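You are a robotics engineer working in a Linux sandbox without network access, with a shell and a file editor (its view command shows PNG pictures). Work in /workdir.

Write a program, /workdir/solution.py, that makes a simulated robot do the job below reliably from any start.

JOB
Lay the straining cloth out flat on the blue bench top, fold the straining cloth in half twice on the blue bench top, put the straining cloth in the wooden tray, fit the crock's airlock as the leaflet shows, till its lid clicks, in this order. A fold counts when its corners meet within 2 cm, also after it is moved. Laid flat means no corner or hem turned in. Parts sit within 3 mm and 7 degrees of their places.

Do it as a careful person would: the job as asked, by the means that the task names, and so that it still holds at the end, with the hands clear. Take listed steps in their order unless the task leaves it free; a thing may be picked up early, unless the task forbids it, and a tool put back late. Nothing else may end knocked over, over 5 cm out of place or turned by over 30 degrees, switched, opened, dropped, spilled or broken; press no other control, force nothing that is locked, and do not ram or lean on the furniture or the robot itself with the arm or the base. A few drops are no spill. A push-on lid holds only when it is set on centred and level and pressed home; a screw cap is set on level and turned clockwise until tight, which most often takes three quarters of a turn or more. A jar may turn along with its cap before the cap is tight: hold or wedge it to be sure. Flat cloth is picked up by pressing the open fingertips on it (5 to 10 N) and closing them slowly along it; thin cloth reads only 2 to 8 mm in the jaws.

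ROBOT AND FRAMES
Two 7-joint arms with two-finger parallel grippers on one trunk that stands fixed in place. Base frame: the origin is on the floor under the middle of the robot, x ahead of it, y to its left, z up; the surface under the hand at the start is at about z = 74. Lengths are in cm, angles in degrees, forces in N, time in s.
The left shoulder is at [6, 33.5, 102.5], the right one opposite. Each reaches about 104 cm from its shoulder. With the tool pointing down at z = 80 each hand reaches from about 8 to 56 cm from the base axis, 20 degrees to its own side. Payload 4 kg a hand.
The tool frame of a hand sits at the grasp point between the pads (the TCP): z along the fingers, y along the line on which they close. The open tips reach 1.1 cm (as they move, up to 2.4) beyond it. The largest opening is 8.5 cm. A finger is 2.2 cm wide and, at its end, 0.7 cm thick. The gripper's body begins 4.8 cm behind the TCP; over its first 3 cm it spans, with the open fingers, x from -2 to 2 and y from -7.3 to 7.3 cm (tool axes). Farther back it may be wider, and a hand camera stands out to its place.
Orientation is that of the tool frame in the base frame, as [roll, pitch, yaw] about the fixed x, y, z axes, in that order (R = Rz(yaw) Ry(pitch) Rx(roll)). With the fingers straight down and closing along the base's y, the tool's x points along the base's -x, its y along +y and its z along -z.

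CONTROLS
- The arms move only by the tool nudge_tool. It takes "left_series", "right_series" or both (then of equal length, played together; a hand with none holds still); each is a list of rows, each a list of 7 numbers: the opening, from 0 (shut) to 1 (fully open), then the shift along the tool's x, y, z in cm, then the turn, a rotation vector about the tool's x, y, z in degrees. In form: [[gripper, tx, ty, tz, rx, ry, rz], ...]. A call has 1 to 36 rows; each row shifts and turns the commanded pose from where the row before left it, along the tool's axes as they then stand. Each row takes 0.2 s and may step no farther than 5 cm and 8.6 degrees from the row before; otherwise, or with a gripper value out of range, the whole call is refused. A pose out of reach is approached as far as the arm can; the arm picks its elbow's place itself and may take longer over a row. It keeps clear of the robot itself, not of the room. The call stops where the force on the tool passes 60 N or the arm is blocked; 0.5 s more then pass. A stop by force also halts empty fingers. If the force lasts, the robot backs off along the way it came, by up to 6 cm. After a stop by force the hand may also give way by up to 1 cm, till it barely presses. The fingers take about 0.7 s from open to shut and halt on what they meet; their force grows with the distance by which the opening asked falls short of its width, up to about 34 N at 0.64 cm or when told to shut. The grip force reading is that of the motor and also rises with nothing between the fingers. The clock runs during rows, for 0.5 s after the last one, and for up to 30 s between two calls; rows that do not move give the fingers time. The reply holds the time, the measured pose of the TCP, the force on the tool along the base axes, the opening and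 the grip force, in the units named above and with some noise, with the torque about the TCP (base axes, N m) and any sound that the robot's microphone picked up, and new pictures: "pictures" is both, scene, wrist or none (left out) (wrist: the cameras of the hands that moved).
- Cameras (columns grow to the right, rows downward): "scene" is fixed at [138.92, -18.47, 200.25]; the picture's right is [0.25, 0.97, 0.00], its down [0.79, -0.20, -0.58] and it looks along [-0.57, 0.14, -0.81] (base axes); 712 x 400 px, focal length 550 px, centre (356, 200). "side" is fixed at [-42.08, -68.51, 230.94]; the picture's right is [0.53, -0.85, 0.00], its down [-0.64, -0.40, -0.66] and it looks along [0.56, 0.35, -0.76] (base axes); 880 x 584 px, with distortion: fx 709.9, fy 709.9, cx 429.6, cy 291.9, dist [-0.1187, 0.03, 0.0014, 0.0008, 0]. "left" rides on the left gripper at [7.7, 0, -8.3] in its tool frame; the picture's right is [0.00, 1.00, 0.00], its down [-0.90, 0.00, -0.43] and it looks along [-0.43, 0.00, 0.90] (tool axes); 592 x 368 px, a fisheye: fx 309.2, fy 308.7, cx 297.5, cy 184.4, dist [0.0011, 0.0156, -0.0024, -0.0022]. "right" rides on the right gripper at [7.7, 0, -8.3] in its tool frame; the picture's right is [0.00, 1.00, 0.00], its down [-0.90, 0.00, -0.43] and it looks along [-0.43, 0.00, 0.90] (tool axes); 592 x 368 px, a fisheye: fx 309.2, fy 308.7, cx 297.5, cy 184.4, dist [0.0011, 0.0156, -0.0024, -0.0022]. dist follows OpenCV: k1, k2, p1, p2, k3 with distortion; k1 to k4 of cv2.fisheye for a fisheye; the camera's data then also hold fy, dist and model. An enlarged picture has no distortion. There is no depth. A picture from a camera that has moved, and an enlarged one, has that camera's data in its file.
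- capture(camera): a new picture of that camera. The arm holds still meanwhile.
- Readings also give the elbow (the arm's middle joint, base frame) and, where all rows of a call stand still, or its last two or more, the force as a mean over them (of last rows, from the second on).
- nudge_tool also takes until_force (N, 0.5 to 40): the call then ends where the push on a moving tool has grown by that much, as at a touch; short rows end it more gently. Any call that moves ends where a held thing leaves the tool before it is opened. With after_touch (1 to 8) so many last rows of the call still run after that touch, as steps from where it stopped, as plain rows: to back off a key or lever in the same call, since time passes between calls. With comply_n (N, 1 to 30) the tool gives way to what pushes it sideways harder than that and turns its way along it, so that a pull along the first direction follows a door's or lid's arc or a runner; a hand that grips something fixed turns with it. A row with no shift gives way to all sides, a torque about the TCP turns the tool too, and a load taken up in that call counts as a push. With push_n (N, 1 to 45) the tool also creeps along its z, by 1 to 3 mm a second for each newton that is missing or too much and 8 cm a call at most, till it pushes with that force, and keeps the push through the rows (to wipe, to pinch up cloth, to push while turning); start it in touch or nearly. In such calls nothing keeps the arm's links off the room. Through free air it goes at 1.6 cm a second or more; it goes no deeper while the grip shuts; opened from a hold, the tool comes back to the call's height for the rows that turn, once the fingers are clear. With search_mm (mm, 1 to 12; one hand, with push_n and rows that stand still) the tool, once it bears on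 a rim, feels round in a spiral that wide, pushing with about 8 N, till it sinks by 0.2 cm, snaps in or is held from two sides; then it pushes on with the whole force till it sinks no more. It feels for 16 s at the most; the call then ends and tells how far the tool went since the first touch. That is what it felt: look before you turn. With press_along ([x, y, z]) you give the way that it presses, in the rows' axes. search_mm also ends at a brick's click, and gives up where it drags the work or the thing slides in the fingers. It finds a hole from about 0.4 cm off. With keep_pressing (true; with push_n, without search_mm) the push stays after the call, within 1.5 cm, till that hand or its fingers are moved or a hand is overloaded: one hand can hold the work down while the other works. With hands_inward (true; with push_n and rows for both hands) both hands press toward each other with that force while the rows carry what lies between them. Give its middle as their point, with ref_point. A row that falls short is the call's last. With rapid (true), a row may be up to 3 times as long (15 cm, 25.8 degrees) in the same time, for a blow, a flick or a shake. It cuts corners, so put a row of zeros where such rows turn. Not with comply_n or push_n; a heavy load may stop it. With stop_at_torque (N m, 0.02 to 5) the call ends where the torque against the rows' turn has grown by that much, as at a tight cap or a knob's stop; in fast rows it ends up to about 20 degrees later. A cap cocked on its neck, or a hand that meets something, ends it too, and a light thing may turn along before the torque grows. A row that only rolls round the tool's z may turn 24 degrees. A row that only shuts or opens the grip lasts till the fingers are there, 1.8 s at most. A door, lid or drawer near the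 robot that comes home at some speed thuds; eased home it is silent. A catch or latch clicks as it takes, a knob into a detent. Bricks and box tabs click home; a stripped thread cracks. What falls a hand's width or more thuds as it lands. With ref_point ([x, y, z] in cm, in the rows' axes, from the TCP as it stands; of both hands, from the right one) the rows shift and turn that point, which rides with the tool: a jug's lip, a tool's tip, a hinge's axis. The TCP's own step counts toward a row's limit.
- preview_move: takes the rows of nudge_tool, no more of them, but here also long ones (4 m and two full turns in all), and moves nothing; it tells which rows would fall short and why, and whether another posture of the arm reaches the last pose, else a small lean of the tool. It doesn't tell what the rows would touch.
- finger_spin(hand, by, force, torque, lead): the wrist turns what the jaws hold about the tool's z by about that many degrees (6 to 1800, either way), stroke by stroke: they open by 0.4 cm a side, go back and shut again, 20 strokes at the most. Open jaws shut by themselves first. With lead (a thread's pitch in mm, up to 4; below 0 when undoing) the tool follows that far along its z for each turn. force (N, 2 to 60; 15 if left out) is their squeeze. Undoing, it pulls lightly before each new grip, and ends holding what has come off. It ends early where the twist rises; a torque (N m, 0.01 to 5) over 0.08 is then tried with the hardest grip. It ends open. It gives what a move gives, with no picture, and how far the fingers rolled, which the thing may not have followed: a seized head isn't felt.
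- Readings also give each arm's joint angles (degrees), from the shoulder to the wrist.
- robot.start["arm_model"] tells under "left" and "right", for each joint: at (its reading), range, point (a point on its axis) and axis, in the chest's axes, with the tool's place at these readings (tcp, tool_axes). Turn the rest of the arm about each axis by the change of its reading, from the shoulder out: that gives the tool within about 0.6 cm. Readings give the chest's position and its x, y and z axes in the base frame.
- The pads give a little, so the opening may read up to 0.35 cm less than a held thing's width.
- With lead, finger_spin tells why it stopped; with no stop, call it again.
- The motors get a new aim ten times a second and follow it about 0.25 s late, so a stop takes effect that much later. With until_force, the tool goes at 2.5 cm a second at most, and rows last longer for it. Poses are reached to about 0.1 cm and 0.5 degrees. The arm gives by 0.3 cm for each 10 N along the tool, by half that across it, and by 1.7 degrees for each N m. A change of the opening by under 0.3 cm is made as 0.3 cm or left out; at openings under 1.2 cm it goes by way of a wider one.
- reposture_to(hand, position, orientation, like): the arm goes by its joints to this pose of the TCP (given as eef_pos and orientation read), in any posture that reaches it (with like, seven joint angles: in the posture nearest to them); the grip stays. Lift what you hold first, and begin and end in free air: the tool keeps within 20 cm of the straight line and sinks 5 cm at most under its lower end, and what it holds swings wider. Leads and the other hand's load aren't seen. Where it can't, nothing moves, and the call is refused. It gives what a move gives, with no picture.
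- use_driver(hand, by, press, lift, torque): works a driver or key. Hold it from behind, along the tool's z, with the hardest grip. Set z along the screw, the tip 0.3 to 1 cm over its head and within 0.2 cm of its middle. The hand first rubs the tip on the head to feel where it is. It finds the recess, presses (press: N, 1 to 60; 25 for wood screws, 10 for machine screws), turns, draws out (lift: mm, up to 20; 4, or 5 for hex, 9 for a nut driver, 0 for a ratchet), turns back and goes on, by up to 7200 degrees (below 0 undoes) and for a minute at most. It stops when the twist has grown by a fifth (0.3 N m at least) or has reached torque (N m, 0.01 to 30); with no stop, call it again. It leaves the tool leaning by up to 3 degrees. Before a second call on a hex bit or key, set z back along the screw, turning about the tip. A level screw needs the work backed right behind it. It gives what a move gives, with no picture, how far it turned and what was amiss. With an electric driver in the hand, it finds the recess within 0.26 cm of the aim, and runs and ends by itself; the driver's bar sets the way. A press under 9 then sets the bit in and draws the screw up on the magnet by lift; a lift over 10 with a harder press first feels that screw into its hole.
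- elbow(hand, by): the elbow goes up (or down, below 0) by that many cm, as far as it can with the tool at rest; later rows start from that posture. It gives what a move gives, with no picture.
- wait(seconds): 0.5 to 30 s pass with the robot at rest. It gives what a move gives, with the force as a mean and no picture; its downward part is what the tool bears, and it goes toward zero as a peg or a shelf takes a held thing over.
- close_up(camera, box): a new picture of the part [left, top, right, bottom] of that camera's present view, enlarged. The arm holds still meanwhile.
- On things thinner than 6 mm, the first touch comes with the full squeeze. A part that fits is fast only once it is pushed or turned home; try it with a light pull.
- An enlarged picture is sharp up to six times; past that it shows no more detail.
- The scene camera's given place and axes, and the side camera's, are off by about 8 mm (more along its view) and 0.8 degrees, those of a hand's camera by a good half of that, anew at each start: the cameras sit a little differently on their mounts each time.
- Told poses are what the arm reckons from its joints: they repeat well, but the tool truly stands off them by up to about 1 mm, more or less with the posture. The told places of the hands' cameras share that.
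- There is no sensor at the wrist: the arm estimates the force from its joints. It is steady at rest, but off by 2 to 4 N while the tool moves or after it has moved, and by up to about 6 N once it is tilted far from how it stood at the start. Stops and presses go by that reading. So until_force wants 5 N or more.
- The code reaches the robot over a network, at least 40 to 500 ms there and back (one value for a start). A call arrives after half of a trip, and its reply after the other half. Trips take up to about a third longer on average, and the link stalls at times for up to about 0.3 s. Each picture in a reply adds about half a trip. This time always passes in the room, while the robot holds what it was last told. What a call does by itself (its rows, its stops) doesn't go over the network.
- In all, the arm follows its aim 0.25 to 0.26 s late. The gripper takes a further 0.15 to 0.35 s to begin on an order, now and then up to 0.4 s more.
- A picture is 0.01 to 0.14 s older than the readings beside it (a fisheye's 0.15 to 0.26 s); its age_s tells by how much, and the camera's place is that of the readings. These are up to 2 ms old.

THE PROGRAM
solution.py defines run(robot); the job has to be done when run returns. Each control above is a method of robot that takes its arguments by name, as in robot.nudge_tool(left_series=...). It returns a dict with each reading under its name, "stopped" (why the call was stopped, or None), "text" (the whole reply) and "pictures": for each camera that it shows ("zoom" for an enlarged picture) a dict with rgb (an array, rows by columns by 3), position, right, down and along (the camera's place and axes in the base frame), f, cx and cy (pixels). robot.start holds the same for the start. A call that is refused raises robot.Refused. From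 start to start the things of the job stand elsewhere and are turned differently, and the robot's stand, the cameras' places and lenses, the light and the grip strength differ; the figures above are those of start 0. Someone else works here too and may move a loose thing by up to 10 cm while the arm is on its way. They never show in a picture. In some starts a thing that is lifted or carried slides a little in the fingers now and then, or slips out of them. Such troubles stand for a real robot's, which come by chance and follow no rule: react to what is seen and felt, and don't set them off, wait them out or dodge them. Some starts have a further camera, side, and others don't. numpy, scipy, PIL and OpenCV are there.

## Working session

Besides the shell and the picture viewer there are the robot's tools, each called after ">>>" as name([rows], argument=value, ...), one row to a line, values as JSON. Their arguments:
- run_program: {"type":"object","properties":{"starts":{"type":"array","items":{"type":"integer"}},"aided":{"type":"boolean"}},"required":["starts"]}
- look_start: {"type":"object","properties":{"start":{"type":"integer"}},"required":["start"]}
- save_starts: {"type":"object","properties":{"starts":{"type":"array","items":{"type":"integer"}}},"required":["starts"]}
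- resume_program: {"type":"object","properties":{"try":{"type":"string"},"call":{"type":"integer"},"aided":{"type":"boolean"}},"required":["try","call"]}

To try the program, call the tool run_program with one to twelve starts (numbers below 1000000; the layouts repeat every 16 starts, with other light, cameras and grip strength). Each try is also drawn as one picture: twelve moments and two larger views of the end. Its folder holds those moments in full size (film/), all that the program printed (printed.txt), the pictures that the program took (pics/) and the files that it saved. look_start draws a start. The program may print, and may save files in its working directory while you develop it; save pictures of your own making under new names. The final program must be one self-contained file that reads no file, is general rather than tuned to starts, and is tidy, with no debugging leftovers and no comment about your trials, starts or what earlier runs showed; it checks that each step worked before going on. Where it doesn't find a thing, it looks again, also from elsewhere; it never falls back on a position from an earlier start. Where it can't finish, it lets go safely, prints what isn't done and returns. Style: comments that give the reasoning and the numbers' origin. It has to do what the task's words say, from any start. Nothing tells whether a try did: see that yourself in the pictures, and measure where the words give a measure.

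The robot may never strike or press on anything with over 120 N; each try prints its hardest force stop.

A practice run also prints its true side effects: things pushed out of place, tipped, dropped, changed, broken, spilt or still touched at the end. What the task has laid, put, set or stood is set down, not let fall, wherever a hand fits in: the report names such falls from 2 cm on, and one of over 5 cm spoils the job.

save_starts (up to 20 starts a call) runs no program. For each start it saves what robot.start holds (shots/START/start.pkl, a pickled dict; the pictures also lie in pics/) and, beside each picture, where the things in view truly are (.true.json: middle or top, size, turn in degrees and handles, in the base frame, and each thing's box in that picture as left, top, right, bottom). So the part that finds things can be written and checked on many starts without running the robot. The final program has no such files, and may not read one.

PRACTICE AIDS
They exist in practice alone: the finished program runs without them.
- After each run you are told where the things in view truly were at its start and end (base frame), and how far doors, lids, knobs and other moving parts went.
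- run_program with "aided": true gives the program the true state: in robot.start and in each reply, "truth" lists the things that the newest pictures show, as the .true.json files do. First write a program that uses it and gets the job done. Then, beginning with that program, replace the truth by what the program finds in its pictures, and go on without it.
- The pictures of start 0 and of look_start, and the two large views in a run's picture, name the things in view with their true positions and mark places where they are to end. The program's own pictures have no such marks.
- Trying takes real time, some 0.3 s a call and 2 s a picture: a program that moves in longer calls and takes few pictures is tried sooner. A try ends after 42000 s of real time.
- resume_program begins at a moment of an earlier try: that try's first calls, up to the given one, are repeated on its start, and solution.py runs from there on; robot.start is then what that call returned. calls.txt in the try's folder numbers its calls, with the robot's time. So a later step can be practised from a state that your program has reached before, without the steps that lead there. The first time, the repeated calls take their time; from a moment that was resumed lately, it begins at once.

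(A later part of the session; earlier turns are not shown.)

>>> run_program(starts=[127,124,126,119,112,115,122,123,125,117,114,121], aided=false)

```text
start 127: the program ran to its end; ended at 771 s after 363 calls; force stops 0; side effects: none; picture: runs/031_start127/film.png
truly, at the start (base frame, cm): straining cloth middle [59.5, -7.4, 75.8], its own corners [[51.7, -1.5, 74.1], [48.5, -12.0, 76.1], [63.0, -19.4, 74.1], [71.8, 3.8, 74.1]], 31% lying open; blue bench top top [72.0, -4.9, 74.0], turned -90.0 degrees; wooden tray top [63.3, -39.1, 74.4], turned -110.0 degrees; cider crock middle [64.2, 12.6, 81.6], turned 69.0 degrees; green neck ring middle [48.0, 25.6, 74.5], turned 70.0 degrees; rubber bung middle [53.7, 34.9, 75.4], turned -172.0 degrees; airlock cup middle [48.0, 14.8, 77.5], turned 165.0 degrees; yellow float middle [50.6, 9.7, 76.0], turned -43.0 degrees; red airlock lid middle [63.3, 30.9, 75.1], turned 84.0 degrees; wooden tray middle [63.3, -39.1, 75.7], turned -110.0 degrees; drilled block middle [45.5, 36.1, 75.5], turned -90.0 degrees
truly, at the end (base frame, cm): straining cloth middle [64.0, -39.8, 74.7], its own corners [[75.5, -34.6, 74.6], [75.4, -35.4, 74.7], [75.1, -35.4, 74.9], [75.7, -35.0, 74.5]], 27% lying open; blue bench top top [72.0, -4.9, 74.0], turned -90.0 degrees; wooden tray top [63.2, -39.6, 74.4], turned -109.0 degrees; cider crock middle [64.2, 12.6, 81.6], turned 69.0 degrees; green neck ring middle [64.2, 12.5, 87.3], turned 26.0 degrees; rubber bung middle [64.3, 12.5, 89.0], turned 155.0 degrees; airlock cup middle [64.2, 12.5, 91.7], turned 170.0 degrees; yellow float middle [64.2, 12.6, 93.6], turned -37.0 degrees; red airlock lid middle [64.2, 12.5, 95.1], turned 90.0 degrees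; drilled block middle [45.5, 36.1, 75.5], turned -90.0 degrees; wooden tray middle [63.2, -39.6, 75.7], turned -109.0 degrees

start 124: the program ran to its end; ended at 643 s after 360 calls; force stops 0; side effects: none; picture: runs/031_start124/film.png
truly, at the start (base frame, cm): straining cloth middle [65.4, -8.4, 76.0], its own corners [[58.0, -1.4, 74.1], [53.0, -10.4, 75.5], [65.7, -21.6, 74.1], [77.4, -1.4, 74.1]], 29% lying open; blue bench top top [77.0, -9.9, 74.0], turned -90.0 degrees; wooden tray top [73.8, -43.1, 74.4], turned -89.0 degrees; cider crock middle [72.3, 18.3, 81.6], turned -85.0 degrees; green neck ring middle [58.4, 27.7, 74.5], turned -6.0 degrees; rubber bung middle [59.2, 17.2, 75.4], turned 114.0 degrees; airlock cup middle [71.9, 37.9, 77.5], turned 16.0 degrees; yellow float middle [47.9, 37.1, 76.0], turned 102.0 degrees; red airlock lid middle [60.5, 44.2, 75.1], turned 139.0 degrees; drilled block middle [50.5, 31.1, 75.5], turned -90.0 degrees
truly, at the end (base frame, cm): straining cloth middle [74.8, -43.7, 74.7], its own corners [[83.1, -34.1, 74.7], [83.4, -35.0, 74.8], [83.2, -35.2, 75.0], [83.6, -34.5, 74.5]], 26% lying open; blue bench top top [77.0, -9.9, 74.0], turned -90.0 degrees; wooden tray top [73.9, -44.0, 74.4], turned -89.0 degrees; cider crock middle [72.3, 18.3, 81.6], turned -85.0 degrees; green neck ring middle [72.3, 18.3, 87.3], turned -5.0 degrees; rubber bung middle [72.3, 18.3, 89.0], turned 146.0 degrees; airlock cup middle [72.3, 18.3, 91.7], turned 21.0 degrees; yellow float middle [72.3, 18.3, 93.6], turned 168.0 degrees; red airlock lid middle [72.3, 18.3, 95.1], turned 150.0 degrees; drilled block middle [50.5, 31.1, 75.5], turned -90.0 degrees; wooden tray middle [73.9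, -44.0, 75.7], turned -89.0 degrees

start 126: the program ran to its end; ended at 799 s after 388 calls; force stops 0; side effects: none; picture: runs/031_start126/film.png
truly, at the start (base frame, cm): straining cloth middle [58.0, -6.5, 76.0], its own corners [[55.2, 2.0, 74.1], [47.2, -4.5, 74.3], [54.9, -16.3, 74.1], [63.0, -7.9, 80.3]], 24% lying open; blue bench top top [77.0, -4.9, 74.0], turned -90.0 degrees; wooden tray top [70.7, -47.9, 74.4], turned -100.0 degrees; cider crock middle [68.7, 12.4, 81.6], turned 54.0 degrees; green neck ring middle [67.8, 36.2, 74.5], turned -94.0 degrees; rubber bung middle [49.9, 49.2, 75.4], turned -130.0 degrees; airlock cup middle [50.2, 23.8, 77.5], turned -27.0 degrees; yellow float middle [68.2, 42.7, 76.0], turned 22.0 degrees; red airlock lid middle [62.8, 27.1, 75.1], turned 17.0 degrees; drilled block middle [50.5, 36.1, 75.5], turned -90.0 degrees
truly, at the end (base frame, cm): straining cloth middle [73.1, -48.4, 74.9], its own corners [[81.9, -40.1, 74.7], [81.9, -40.1, 74.5], [81.3, -41.8, 75.1], [81.6, -41.6, 74.8]], 25% lying open; blue bench top top [77.0, -4.9, 74.0], turned -90.0 degrees; wooden tray top [70.7, -48.5, 74.4], turned -100.0 degrees; cider crock middle [68.7, 12.4, 81.6], turned 54.0 degrees; green neck ring middle [68.7, 12.3, 87.3], turned -123.0 degrees; rubber bung middle [68.8, 12.4, 89.0], turned -129.0 degrees; airlock cup middle [68.7, 12.3, 91.7], turned -23.0 degrees; yellow float middle [68.8, 12.3, 93.6], turned 27.0 degrees; red airlock lid middle [68.7, 12.3, 95.1], turned 29.0 degrees; drilled block middle [50.5, 36.1, 75.5], turned -90.0 degrees; wooden tray middle [70.7, -48.5, 75.7], turned -100.0 degrees

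start 119: the program ran to its end; ended at 750 s after 380 calls; force stops 0; side effects: none; picture: runs/031_start119/film.png
truly, at the start (base frame, cm): straining cloth middle [58.1, 9.5, 76.1], its own corners [[50.3, 13.6, 74.1], [47.1, 5.1, 75.0], [62.4, -2.1, 74.1], [58.1, 13.6, 77.2]], 24% lying open; blue bench top top [77.0, 5.1, 74.0], turned -90.0 degrees; wooden tray top [70.4, -31.6, 74.4], turned -63.0 degrees; cider crock middle [70.5, 38.8, 81.6], turned -137.0 degrees; green neck ring middle [56.1, 38.1, 74.5], turned 173.0 degrees; rubber bung middle [54.8, 57.6, 75.4], turned 16.0 degrees; airlock cup middle [55.3, 25.8, 75.7], turned -164.0 degrees; yellow float middle [57.1, 21.6, 76.0], turned 119.0 degrees; red airlock lid middle [67.2, 55.3, 75.1], turned -23.0 degrees; drilled block middle [50.5, 46.1, 75.5], turned -90.0 degrees; wooden tray middle [70.4, -31.6, 75.7], turned -63.0 degrees
truly, at the end (base frame, cm): straining cloth middle [71.4, -31.0, 74.8], its own corners [[73.4, -18.7, 74.7], [73.5, -18.5, 74.5], [73.8, -19.0, 74.9], [73.1, -18.9, 74.8]], 26% lying open; blue bench top top [77.0, 5.1, 74.0], turned -90.0 degrees; wooden tray top [70.8, -32.0, 74.4], turned -63.0 degrees; cider crock middle [70.5, 38.8, 81.6], turned -137.0 degrees; green neck ring middle [70.5, 38.8, 87.3], turned -156.0 degrees; rubber bung middle [70.5, 38.8, 89.0], turned 16.0 degrees; airlock cup middle [70.5, 38.9, 91.7], turned 27.0 degrees; yellow float middle [70.4, 38.9, 93.6], turned 119.0 degrees; red airlock lid middle [70.5, 38.9, 95.1], turned -30.0 degrees; drilled block middle [50.5, 46.1, 75.5], turned -90.0 degrees; wooden tray middle [70.8, -32.0, 75.7], turned -63.0 degrees

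start 112: the program ran to its end; ended at 910 s after 400 calls; force stops 0; side effects: none; picture: runs/031_start112/film.png
truly, at the start (base frame, cm): straining cloth middle [51.3, -13.0, 76.1], its own corners [[45.2, -5.8, 74.1], [41.5, -16.4, 74.7], [50.7, -24.7, 74.1], [53.1, -5.4, 75.2]], 23% lying open; blue bench top top [72.0, -9.9, 74.0], turned -90.0 degrees; wooden tray top [65.3, -36.8, 74.4], turned -82.0 degrees; cider crock middle [62.9, 17.5, 81.6], turned -142.0 degrees; green neck ring middle [42.8, 41.3, 74.5], turned -165.0 degrees; rubber bung middle [54.8, 31.9, 75.4], turned 73.0 degrees; airlock cup middle [47.1, 22.2, 77.5], turned 139.0 degrees; yellow float middle [61.8, 4.2, 76.0], turned -25.0 degrees; red airlock lid middle [57.8, 41.7, 75.1], turned 44.0 degrees; wooden tray middle [65.3, -36.8, 75.7], turned -82.0 degrees; drilled block middle [45.5, 31.1, 75.5], turned -90.0 degrees
truly, at the end (base frame, cm): straining cloth middle [66.3, -37.9, 74.8], its own corners [[72.8, -26.0, 74.8], [72.6, -25.5, 74.9], [72.9, -29.1, 74.9], [72.5, -29.4, 75.0]], 28% lying open; blue bench top top [72.0, -9.9, 74.0], turned -90.0 degrees; wooden tray top [65.4, -37.4, 74.4], turned -81.0 degrees; cider crock middle [62.9, 17.5, 81.6], turned -142.0 degrees; green neck ring middle [63.0, 17.5, 87.3], turned -110.0 degrees; rubber bung middle [63.0, 17.4, 89.0], turned 68.0 degrees; airlock cup middle [63.0, 17.4, 91.7], turned 150.0 degrees; yellow float middle [62.9, 17.4, 93.6], turned -40.0 degrees; red airlock lid middle [63.0, 17.4, 95.1], turned 43.0 degrees; drilled block middle [45.5, 31.1, 75.5], turned -90.0 degrees; wooden tray middle [65.4, -37.4, 75.7], turned -81.0 degrees; airlock leaflet middle [87.3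, 25.0, 87.3], turned -104.0 degrees

start 115: the program ran to its end; ended at 618 s after 326 calls; force stops 0; side effects: none; picture: runs/031_start115/film.png
truly, at the start (base frame, cm): straining cloth middle [57.8, -1.9, 76.2], its own corners [[50.2, 4.1, 74.1], [47.2, -5.3, 76.2], [59.1, -11.5, 74.1], [57.9, 4.8, 76.3]], 23% lying open; blue bench top top [72.0, -4.9, 74.0], turned -90.0 degrees; wooden tray top [62.3, -39.1, 74.4], turned -114.0 degrees; cider crock middle [71.4, 21.3, 81.6], turned -75.0 degrees; green neck ring middle [47.1, 11.1, 74.5], turned 108.0 degrees; rubber bung middle [60.1, 36.0, 75.4], turned -54.0 degrees; airlock cup middle [64.5, 46.6, 77.5], turned 21.0 degrees; yellow float middle [51.4, 26.3, 76.0], turned -74.0 degrees; red airlock lid middle [53.3, 46.1, 75.1], turned -59.0 degrees; drilled block middle [45.5, 36.1, 75.5], turned -90.0 degrees
truly, at the end (base frame, cm): straining cloth middle [64.6, -39.9, 75.1], its own corners [[74.5, -34.2, 74.5], [74.8, -35.9, 74.9], [74.8, -35.5, 74.7], [74.9, -34.5, 74.7]], 25% lying open; blue bench top top [72.0, -4.9, 74.0], turned -90.0 degrees; wooden tray top [62.2, -39.3, 74.4], turned -114.0 degrees; cider crock middle [71.5, 21.3, 81.6], turned -75.0 degrees; green neck ring middle [71.5, 21.3, 87.3], turned 108.0 degrees; rubber bung middle [71.5, 21.3, 89.0], turned -55.0 degrees; airlock cup middle [71.5, 21.2, 91.7], turned 21.0 degrees; yellow float middle [71.5, 21.2, 93.6], turned -77.0 degrees; red airlock lid middle [71.5, 21.2, 95.1], turned -59.0 degrees; drilled block middle [45.5, 36.1, 75.5], turned -90.0 degrees; wooden tray middle [62.2, -39.3, 75.7], turned -114.0 degrees

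start 122: the program ran to its end; ended at 616 s after 337 calls; force stops 0; side effects: none; picture: runs/031_start122/film.png
truly, at the start (base frame, cm): straining cloth middle [57.2, 2.3, 76.0], its own corners [[51.5, 8.9, 74.1], [46.3, 0.5, 74.7], [57.9, -9.1, 74.1], [69.0, 9.3, 74.1]], 25% lying open; blue bench top top [72.0, 0.1, 74.0], turned -90.0 degrees; wooden tray top [69.7, -39.5, 74.4], turned -66.0 degrees; cider crock middle [72.6, 26.9, 81.6], turned -67.0 degrees; green neck ring middle [42.8, 49.8, 74.5], turned -159.0 degrees; rubber bung middle [57.8, 42.0, 75.4], turned -81.0 degrees; airlock cup middle [43.1, 27.0, 77.5], turned -169.0 degrees; yellow float middle [69.7, 48.0, 76.0], turned 98.0 degrees; red airlock lid middle [59.3, 29.2, 75.1], turned -7.0 degrees; drilled block middle [45.5, 41.1, 75.5], turned -90.0 degrees
truly, at the end (base frame, cm): straining cloth middle [70.0, -39.8, 74.7], its own corners [[74.4, -27.6, 74.5], [73.9, -28.5, 75.2], [74.4, -28.7, 74.9], [74.0, -27.5, 74.7]], 27% lying open; blue bench top top [72.0, 0.1, 74.0], turned -90.0 degrees; wooden tray top [70.0, -39.7, 74.4], turned -65.0 degrees; cider crock middle [72.6, 26.9, 81.6], turned -67.0 degrees; green neck ring middle [72.6, 26.9, 87.3], turned -129.0 degrees; rubber bung middle [72.7, 26.9, 89.0], turned -84.0 degrees; airlock cup middle [72.7, 26.9, 91.7], turned 158.0 degrees; yellow float middle [72.7, 26.8, 93.6], turned 90.0 degrees; red airlock lid middle [72.7, 26.9, 95.1], turned -36.0 degrees; drilled block middle [45.5, 41.1, 75.5], turned -90.0 degrees; wooden tray middle [70.0, -39.7, 75.7], turned -65.0 degrees

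start 123: the program ran to its end; ended at 747 s after 404 calls; force stops 1, the hardest at 60 N; side effects: none; picture: runs/031_start123/film.png
truly, at the start (base frame, cm): straining cloth middle [50.9, -17.2, 76.0], its own corners [[44.8, -9.6, 74.1], [40.7, -20.8, 75.3], [51.9, -28.4, 74.1], [67.4, -10.0, 74.1]], 28% lying open; blue bench top top [67.0, -14.9, 74.0], turned -90.0 degrees; wooden tray top [53.0, -43.3, 74.4], turned -102.0 degrees; cider crock middle [69.7, 7.4, 81.6], turned -26.0 degrees; green neck ring middle [46.3, 34.5, 74.5], turned 172.0 degrees; rubber bung middle [57.3, 34.2, 75.4], turned -58.0 degrees; airlock cup middle [49.8, 0.0, 77.5], turned 157.0 degrees; yellow float middle [57.2, 24.3, 76.0], turned 123.0 degrees; red airlock lid middle [49.4, 8.1, 75.1], turned 70.0 degrees; drilled block middle [40.5, 26.1, 75.5], turned -90.0 degrees; wooden tray middle [53.0, -43.3, 75.7], turned -102.0 degrees
truly, at the end (base frame, cm): straining cloth middle [53.8, -43.8, 74.7], its own corners [[63.8, -37.1, 75.0], [64.1, -36.3, 74.5], [63.9, -36.3, 74.7], [64.2, -37.2, 74.8]], 26% lying open; blue bench top top [67.0, -14.9, 74.0], turned -90.0 degrees; wooden tray top [53.2, -43.6, 74.4], turned -101.0 degrees; cider crock middle [69.7, 7.4, 81.6], turned -26.0 degrees; green neck ring middle [69.8, 7.4, 87.3], turned 113.0 degrees; rubber bung middle [69.8, 7.3, 89.0], turned -60.0 degrees; airlock cup middle [69.7, 7.4, 91.7], turned 150.0 degrees; yellow float middle [69.8, 7.4, 93.6], turned 121.0 degrees; red airlock lid middle [69.7, 7.4, 95.1], turned 60.0 degrees; drilled block middle [40.5, 26.1, 75.5], turned -90.0 degrees; wooden tray middle [53.2, -43.6, 75.7], turned -101.0 degrees

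start 125: the program ran to its end; ended at 741 s after 368 calls; force stops 0; side effects: none; picture: runs/031_start125/film.png
truly, at the start (base frame, cm): straining cloth middle [49.6, -8.1, 76.0], its own corners [[42.3, -3.0, 74.1], [39.2, -12.9, 74.6], [50.9, -17.3, 74.1], [59.8, -2.0, 74.1]], 26% lying open; blue bench top top [67.0, -4.9, 74.0], turned -90.0 degrees; wooden tray top [62.3, -40.5, 74.4], turned -105.0 degrees; cider crock middle [67.6, 15.7, 81.6], turned -119.0 degrees; green neck ring middle [52.9, 8.2, 74.5], turned -54.0 degrees; rubber bung middle [36.0, 28.5, 75.4], turned -149.0 degrees; airlock cup middle [57.7, 29.1, 77.5], turned -47.0 degrees; yellow float middle [58.7, 52.2, 76.0], turned -109.0 degrees; red airlock lid middle [49.8, 30.2, 75.1], turned 48.0 degrees; drilled block middle [40.5, 36.1, 75.5], turned -90.0 degrees
truly, at the end (base frame, cm): straining cloth middle [62.3, -40.9, 74.7], its own corners [[72.9, -33.9, 74.7], [72.7, -34.9, 74.8], [72.6, -35.0, 75.0], [73.0, -33.8, 74.5]], 26% lying open; blue bench top top [67.0, -4.9, 74.0], turned -90.0 degrees; wooden tray top [62.2, -40.5, 74.4], turned -105.0 degrees; cider crock middle [67.6, 15.7, 81.6], turned -119.0 degrees; green neck ring middle [67.7, 15.7, 87.3], turned -54.0 degrees; rubber bung middle [67.6, 15.6, 89.0], turned 137.0 degrees; airlock cup middle [67.6, 15.6, 91.7], turned -44.0 degrees; yellow float middle [67.6, 15.5, 93.6], turned -106.0 degrees; red airlock lid middle [67.6, 15.6, 95.1], turned 29.0 degrees; drilled block middle [40.5, 36.1, 75.5], turned -90.0 degrees; wooden tray middle [62.2, -40.5, 75.7], turned -105.0 degrees; airlock leaflet middle [87.7, 29.3, 87.3], turned -93.0 degrees

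start 117: the program ran to its end; ended at 651 s after 356 calls; force stops 0; side effects: none; picture: runs/031_start117/film.png
truly, at the start (base frame, cm): straining cloth middle [53.7, -0.9, 75.8], its own corners [[45.0, 3.2, 74.1], [43.0, -6.2, 76.1], [56.5, -12.4, 74.1], [65.0, 12.4, 74.1]], 32% lying open; blue bench top top [72.0, 0.1, 74.0], turned -90.0 degrees; wooden tray top [58.2, -33.1, 74.4], turned -102.0 degrees; cider crock middle [69.8, 44.1, 81.6], turned 91.0 degrees; green neck ring middle [49.8, 29.3, 74.5], turned 175.0 degrees; rubber bung middle [58.3, 52.4, 75.4], turned 16.0 degrees; airlock cup middle [66.3, 14.4, 77.5], turned 80.0 degrees; yellow float middle [69.4, 24.7, 76.0], turned 40.0 degrees; red airlock lid middle [52.3, 22.2, 75.1], turned -99.0 degrees; drilled block middle [45.5, 41.1, 75.5], turned -90.0 degrees; wooden tray middle [58.2, -33.1, 75.7], turned -102.0 degrees
truly, at the end (base frame, cm): straining cloth middle [58.8, -32.5, 74.7], its own corners [[69.5, -25.6, 74.7], [69.1, -26.5, 74.8], [69.0, -26.2, 74.9], [69.9, -25.9, 74.6]], 27% lying open; blue bench top top [72.0, 0.1, 74.0], turned -90.0 degrees; wooden tray top [58.3, -33.2, 74.4], turned -102.0 degrees; cider crock middle [69.9, 44.1, 81.6], turned 91.0 degrees; green neck ring middle [69.9, 44.1, 87.3], turned -141.0 degrees; rubber bung middle [69.8, 44.1, 89.0], turned 17.0 degrees; airlock cup middle [69.8, 44.1, 91.7], turned 83.0 degrees; yellow float middle [69.8, 44.2, 93.6], turned 42.0 degrees; red airlock lid middle [69.8, 44.1, 95.1], turned -94.0 degrees; wooden tray middle [58.3, -33.2, 75.7], turned -102.0 degrees; drilled block middle [45.5, 41.1, 75.5], turned -90.0 degrees; airlock leaflet middle [90.2, 30.7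, 87.3], turned -96.0 degrees

start 114: the program ran to its end; ended at 735 s after 370 calls; force stops 0; side effects: airlock cup on the floor; picture: runs/031_start114/film.png
truly, at the start (base frame, cm): straining cloth middle [54.4, -10.2, 76.0], its own corners [[45.7, -6.3, 74.1], [44.2, -15.3, 77.3], [58.0, -20.3, 74.1], [63.6, 2.7, 74.1]], 29% lying open; blue bench top top [72.0, -4.9, 74.0], turned -90.0 degrees; wooden tray top [60.4, -44.0, 74.4], turned -63.0 degrees; cider crock middle [74.3, 15.8, 81.6], turned 157.0 degrees; green neck ring middle [55.9, 20.1, 74.5], turned 99.0 degrees; rubber bung middle [60.6, 29.5, 75.4], turned -63.0 degrees; airlock cup middle [50.2, 14.8, 75.7], turned 83.0 degrees; yellow float middle [64.0, 35.2, 76.0], turned 131.0 degrees; red airlock lid middle [62.7, 42.4, 75.1], turned -14.0 degrees; drilled block middle [45.5, 36.1, 75.5], turned -90.0 degrees; wooden tray middle [60.4, -44.0, 75.7], turned -63.0 degrees
truly, at the end (base frame, cm): straining cloth middle [61.7, -43.6, 74.8], its own corners [[64.4, -31.4, 74.7], [64.8, -31.6, 74.8], [64.5, -31.7, 74.9], [65.3, -31.7, 74.5]], 27% lying open; blue bench top top [72.0, -4.9, 74.0], turned -90.0 degrees; wooden tray top [60.6, -44.3, 74.4], turned -63.0 degrees; cider crock middle [74.3, 15.8, 81.6], turned 157.0 degrees; green neck ring middle [74.4, 15.8, 87.3], turned 39.0 degrees; rubber bung middle [74.3, 15.8, 89.2], turned -74.0 degrees; airlock cup middle [31.2, -3.7, 1.7], turned 124.0 degrees; yellow float middle [64.0, 35.2, 76.0], turned 131.0 degrees; red airlock lid middle [62.7, 42.4, 75.1], turned -14.0 degrees; drilled block middle [45.5, 36.1, 75.5], turned -90.0 degrees; wooden tray middle [60.6, -44.3, 75.7],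 turned -63.0 degrees

start 121: the program ran to its end; ended at 806 s after 360 calls; force stops 0; side effects: none; picture: runs/031_start121/film.png
truly, at the start (base frame, cm): straining cloth middle [62.7, -8.9, 75.9], its own corners [[54.6, -5.9, 74.1], [53.5, -15.1, 75.2], [69.6, -15.1, 74.1], [62.3, -5.8, 77.5]], 25% lying open; blue bench top top [72.0, -9.9, 74.0], turned -90.0 degrees; wooden tray top [64.2, -51.4, 74.4], turned -71.0 degrees; cider crock middle [73.4, 18.1, 81.6], turned 141.0 degrees; green neck ring middle [61.3, 39.7, 74.5], turned -101.0 degrees; rubber bung middle [56.4, 29.4, 75.4], turned -124.0 degrees; airlock cup middle [72.1, 35.0, 77.5], turned -158.0 degrees; yellow float middle [40.8, 22.2, 76.0], turned 87.0 degrees; red airlock lid middle [60.4, 19.6, 75.1], turned -32.0 degrees; drilled block middle [45.5, 31.1, 75.5], turned -90.0 degrees
truly, at the end (base frame, cm): straining cloth middle [65.5, -52.1, 74.7], its own corners [[71.0, -40.8, 74.7], [71.3, -41.2, 74.8], [70.9, -41.2, 75.3], [71.2, -40.7, 74.5]], 26% lying open; blue bench top top [72.0, -9.9, 74.0], turned -90.0 degrees; wooden tray top [64.8, -52.4, 74.4], turned -70.0 degrees; cider crock middle [73.4, 18.1, 81.6], turned 141.0 degrees; green neck ring middle [73.4, 18.1, 87.3], turned -100.0 degrees; rubber bung middle [73.5, 18.1, 89.0], turned -120.0 degrees; airlock cup middle [73.4, 18.1, 91.7], turned -155.0 degrees; yellow float middle [73.4, 18.1, 93.6], turned 51.0 degrees; red airlock lid middle [73.4, 18.1, 95.1], turned -60.0 degrees; drilled block middle [45.5, 31.1, 75.5], turned -90.0 degrees; wooden tray middle [64.8, -52.4, 75.7], turned -70.0 degrees
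```

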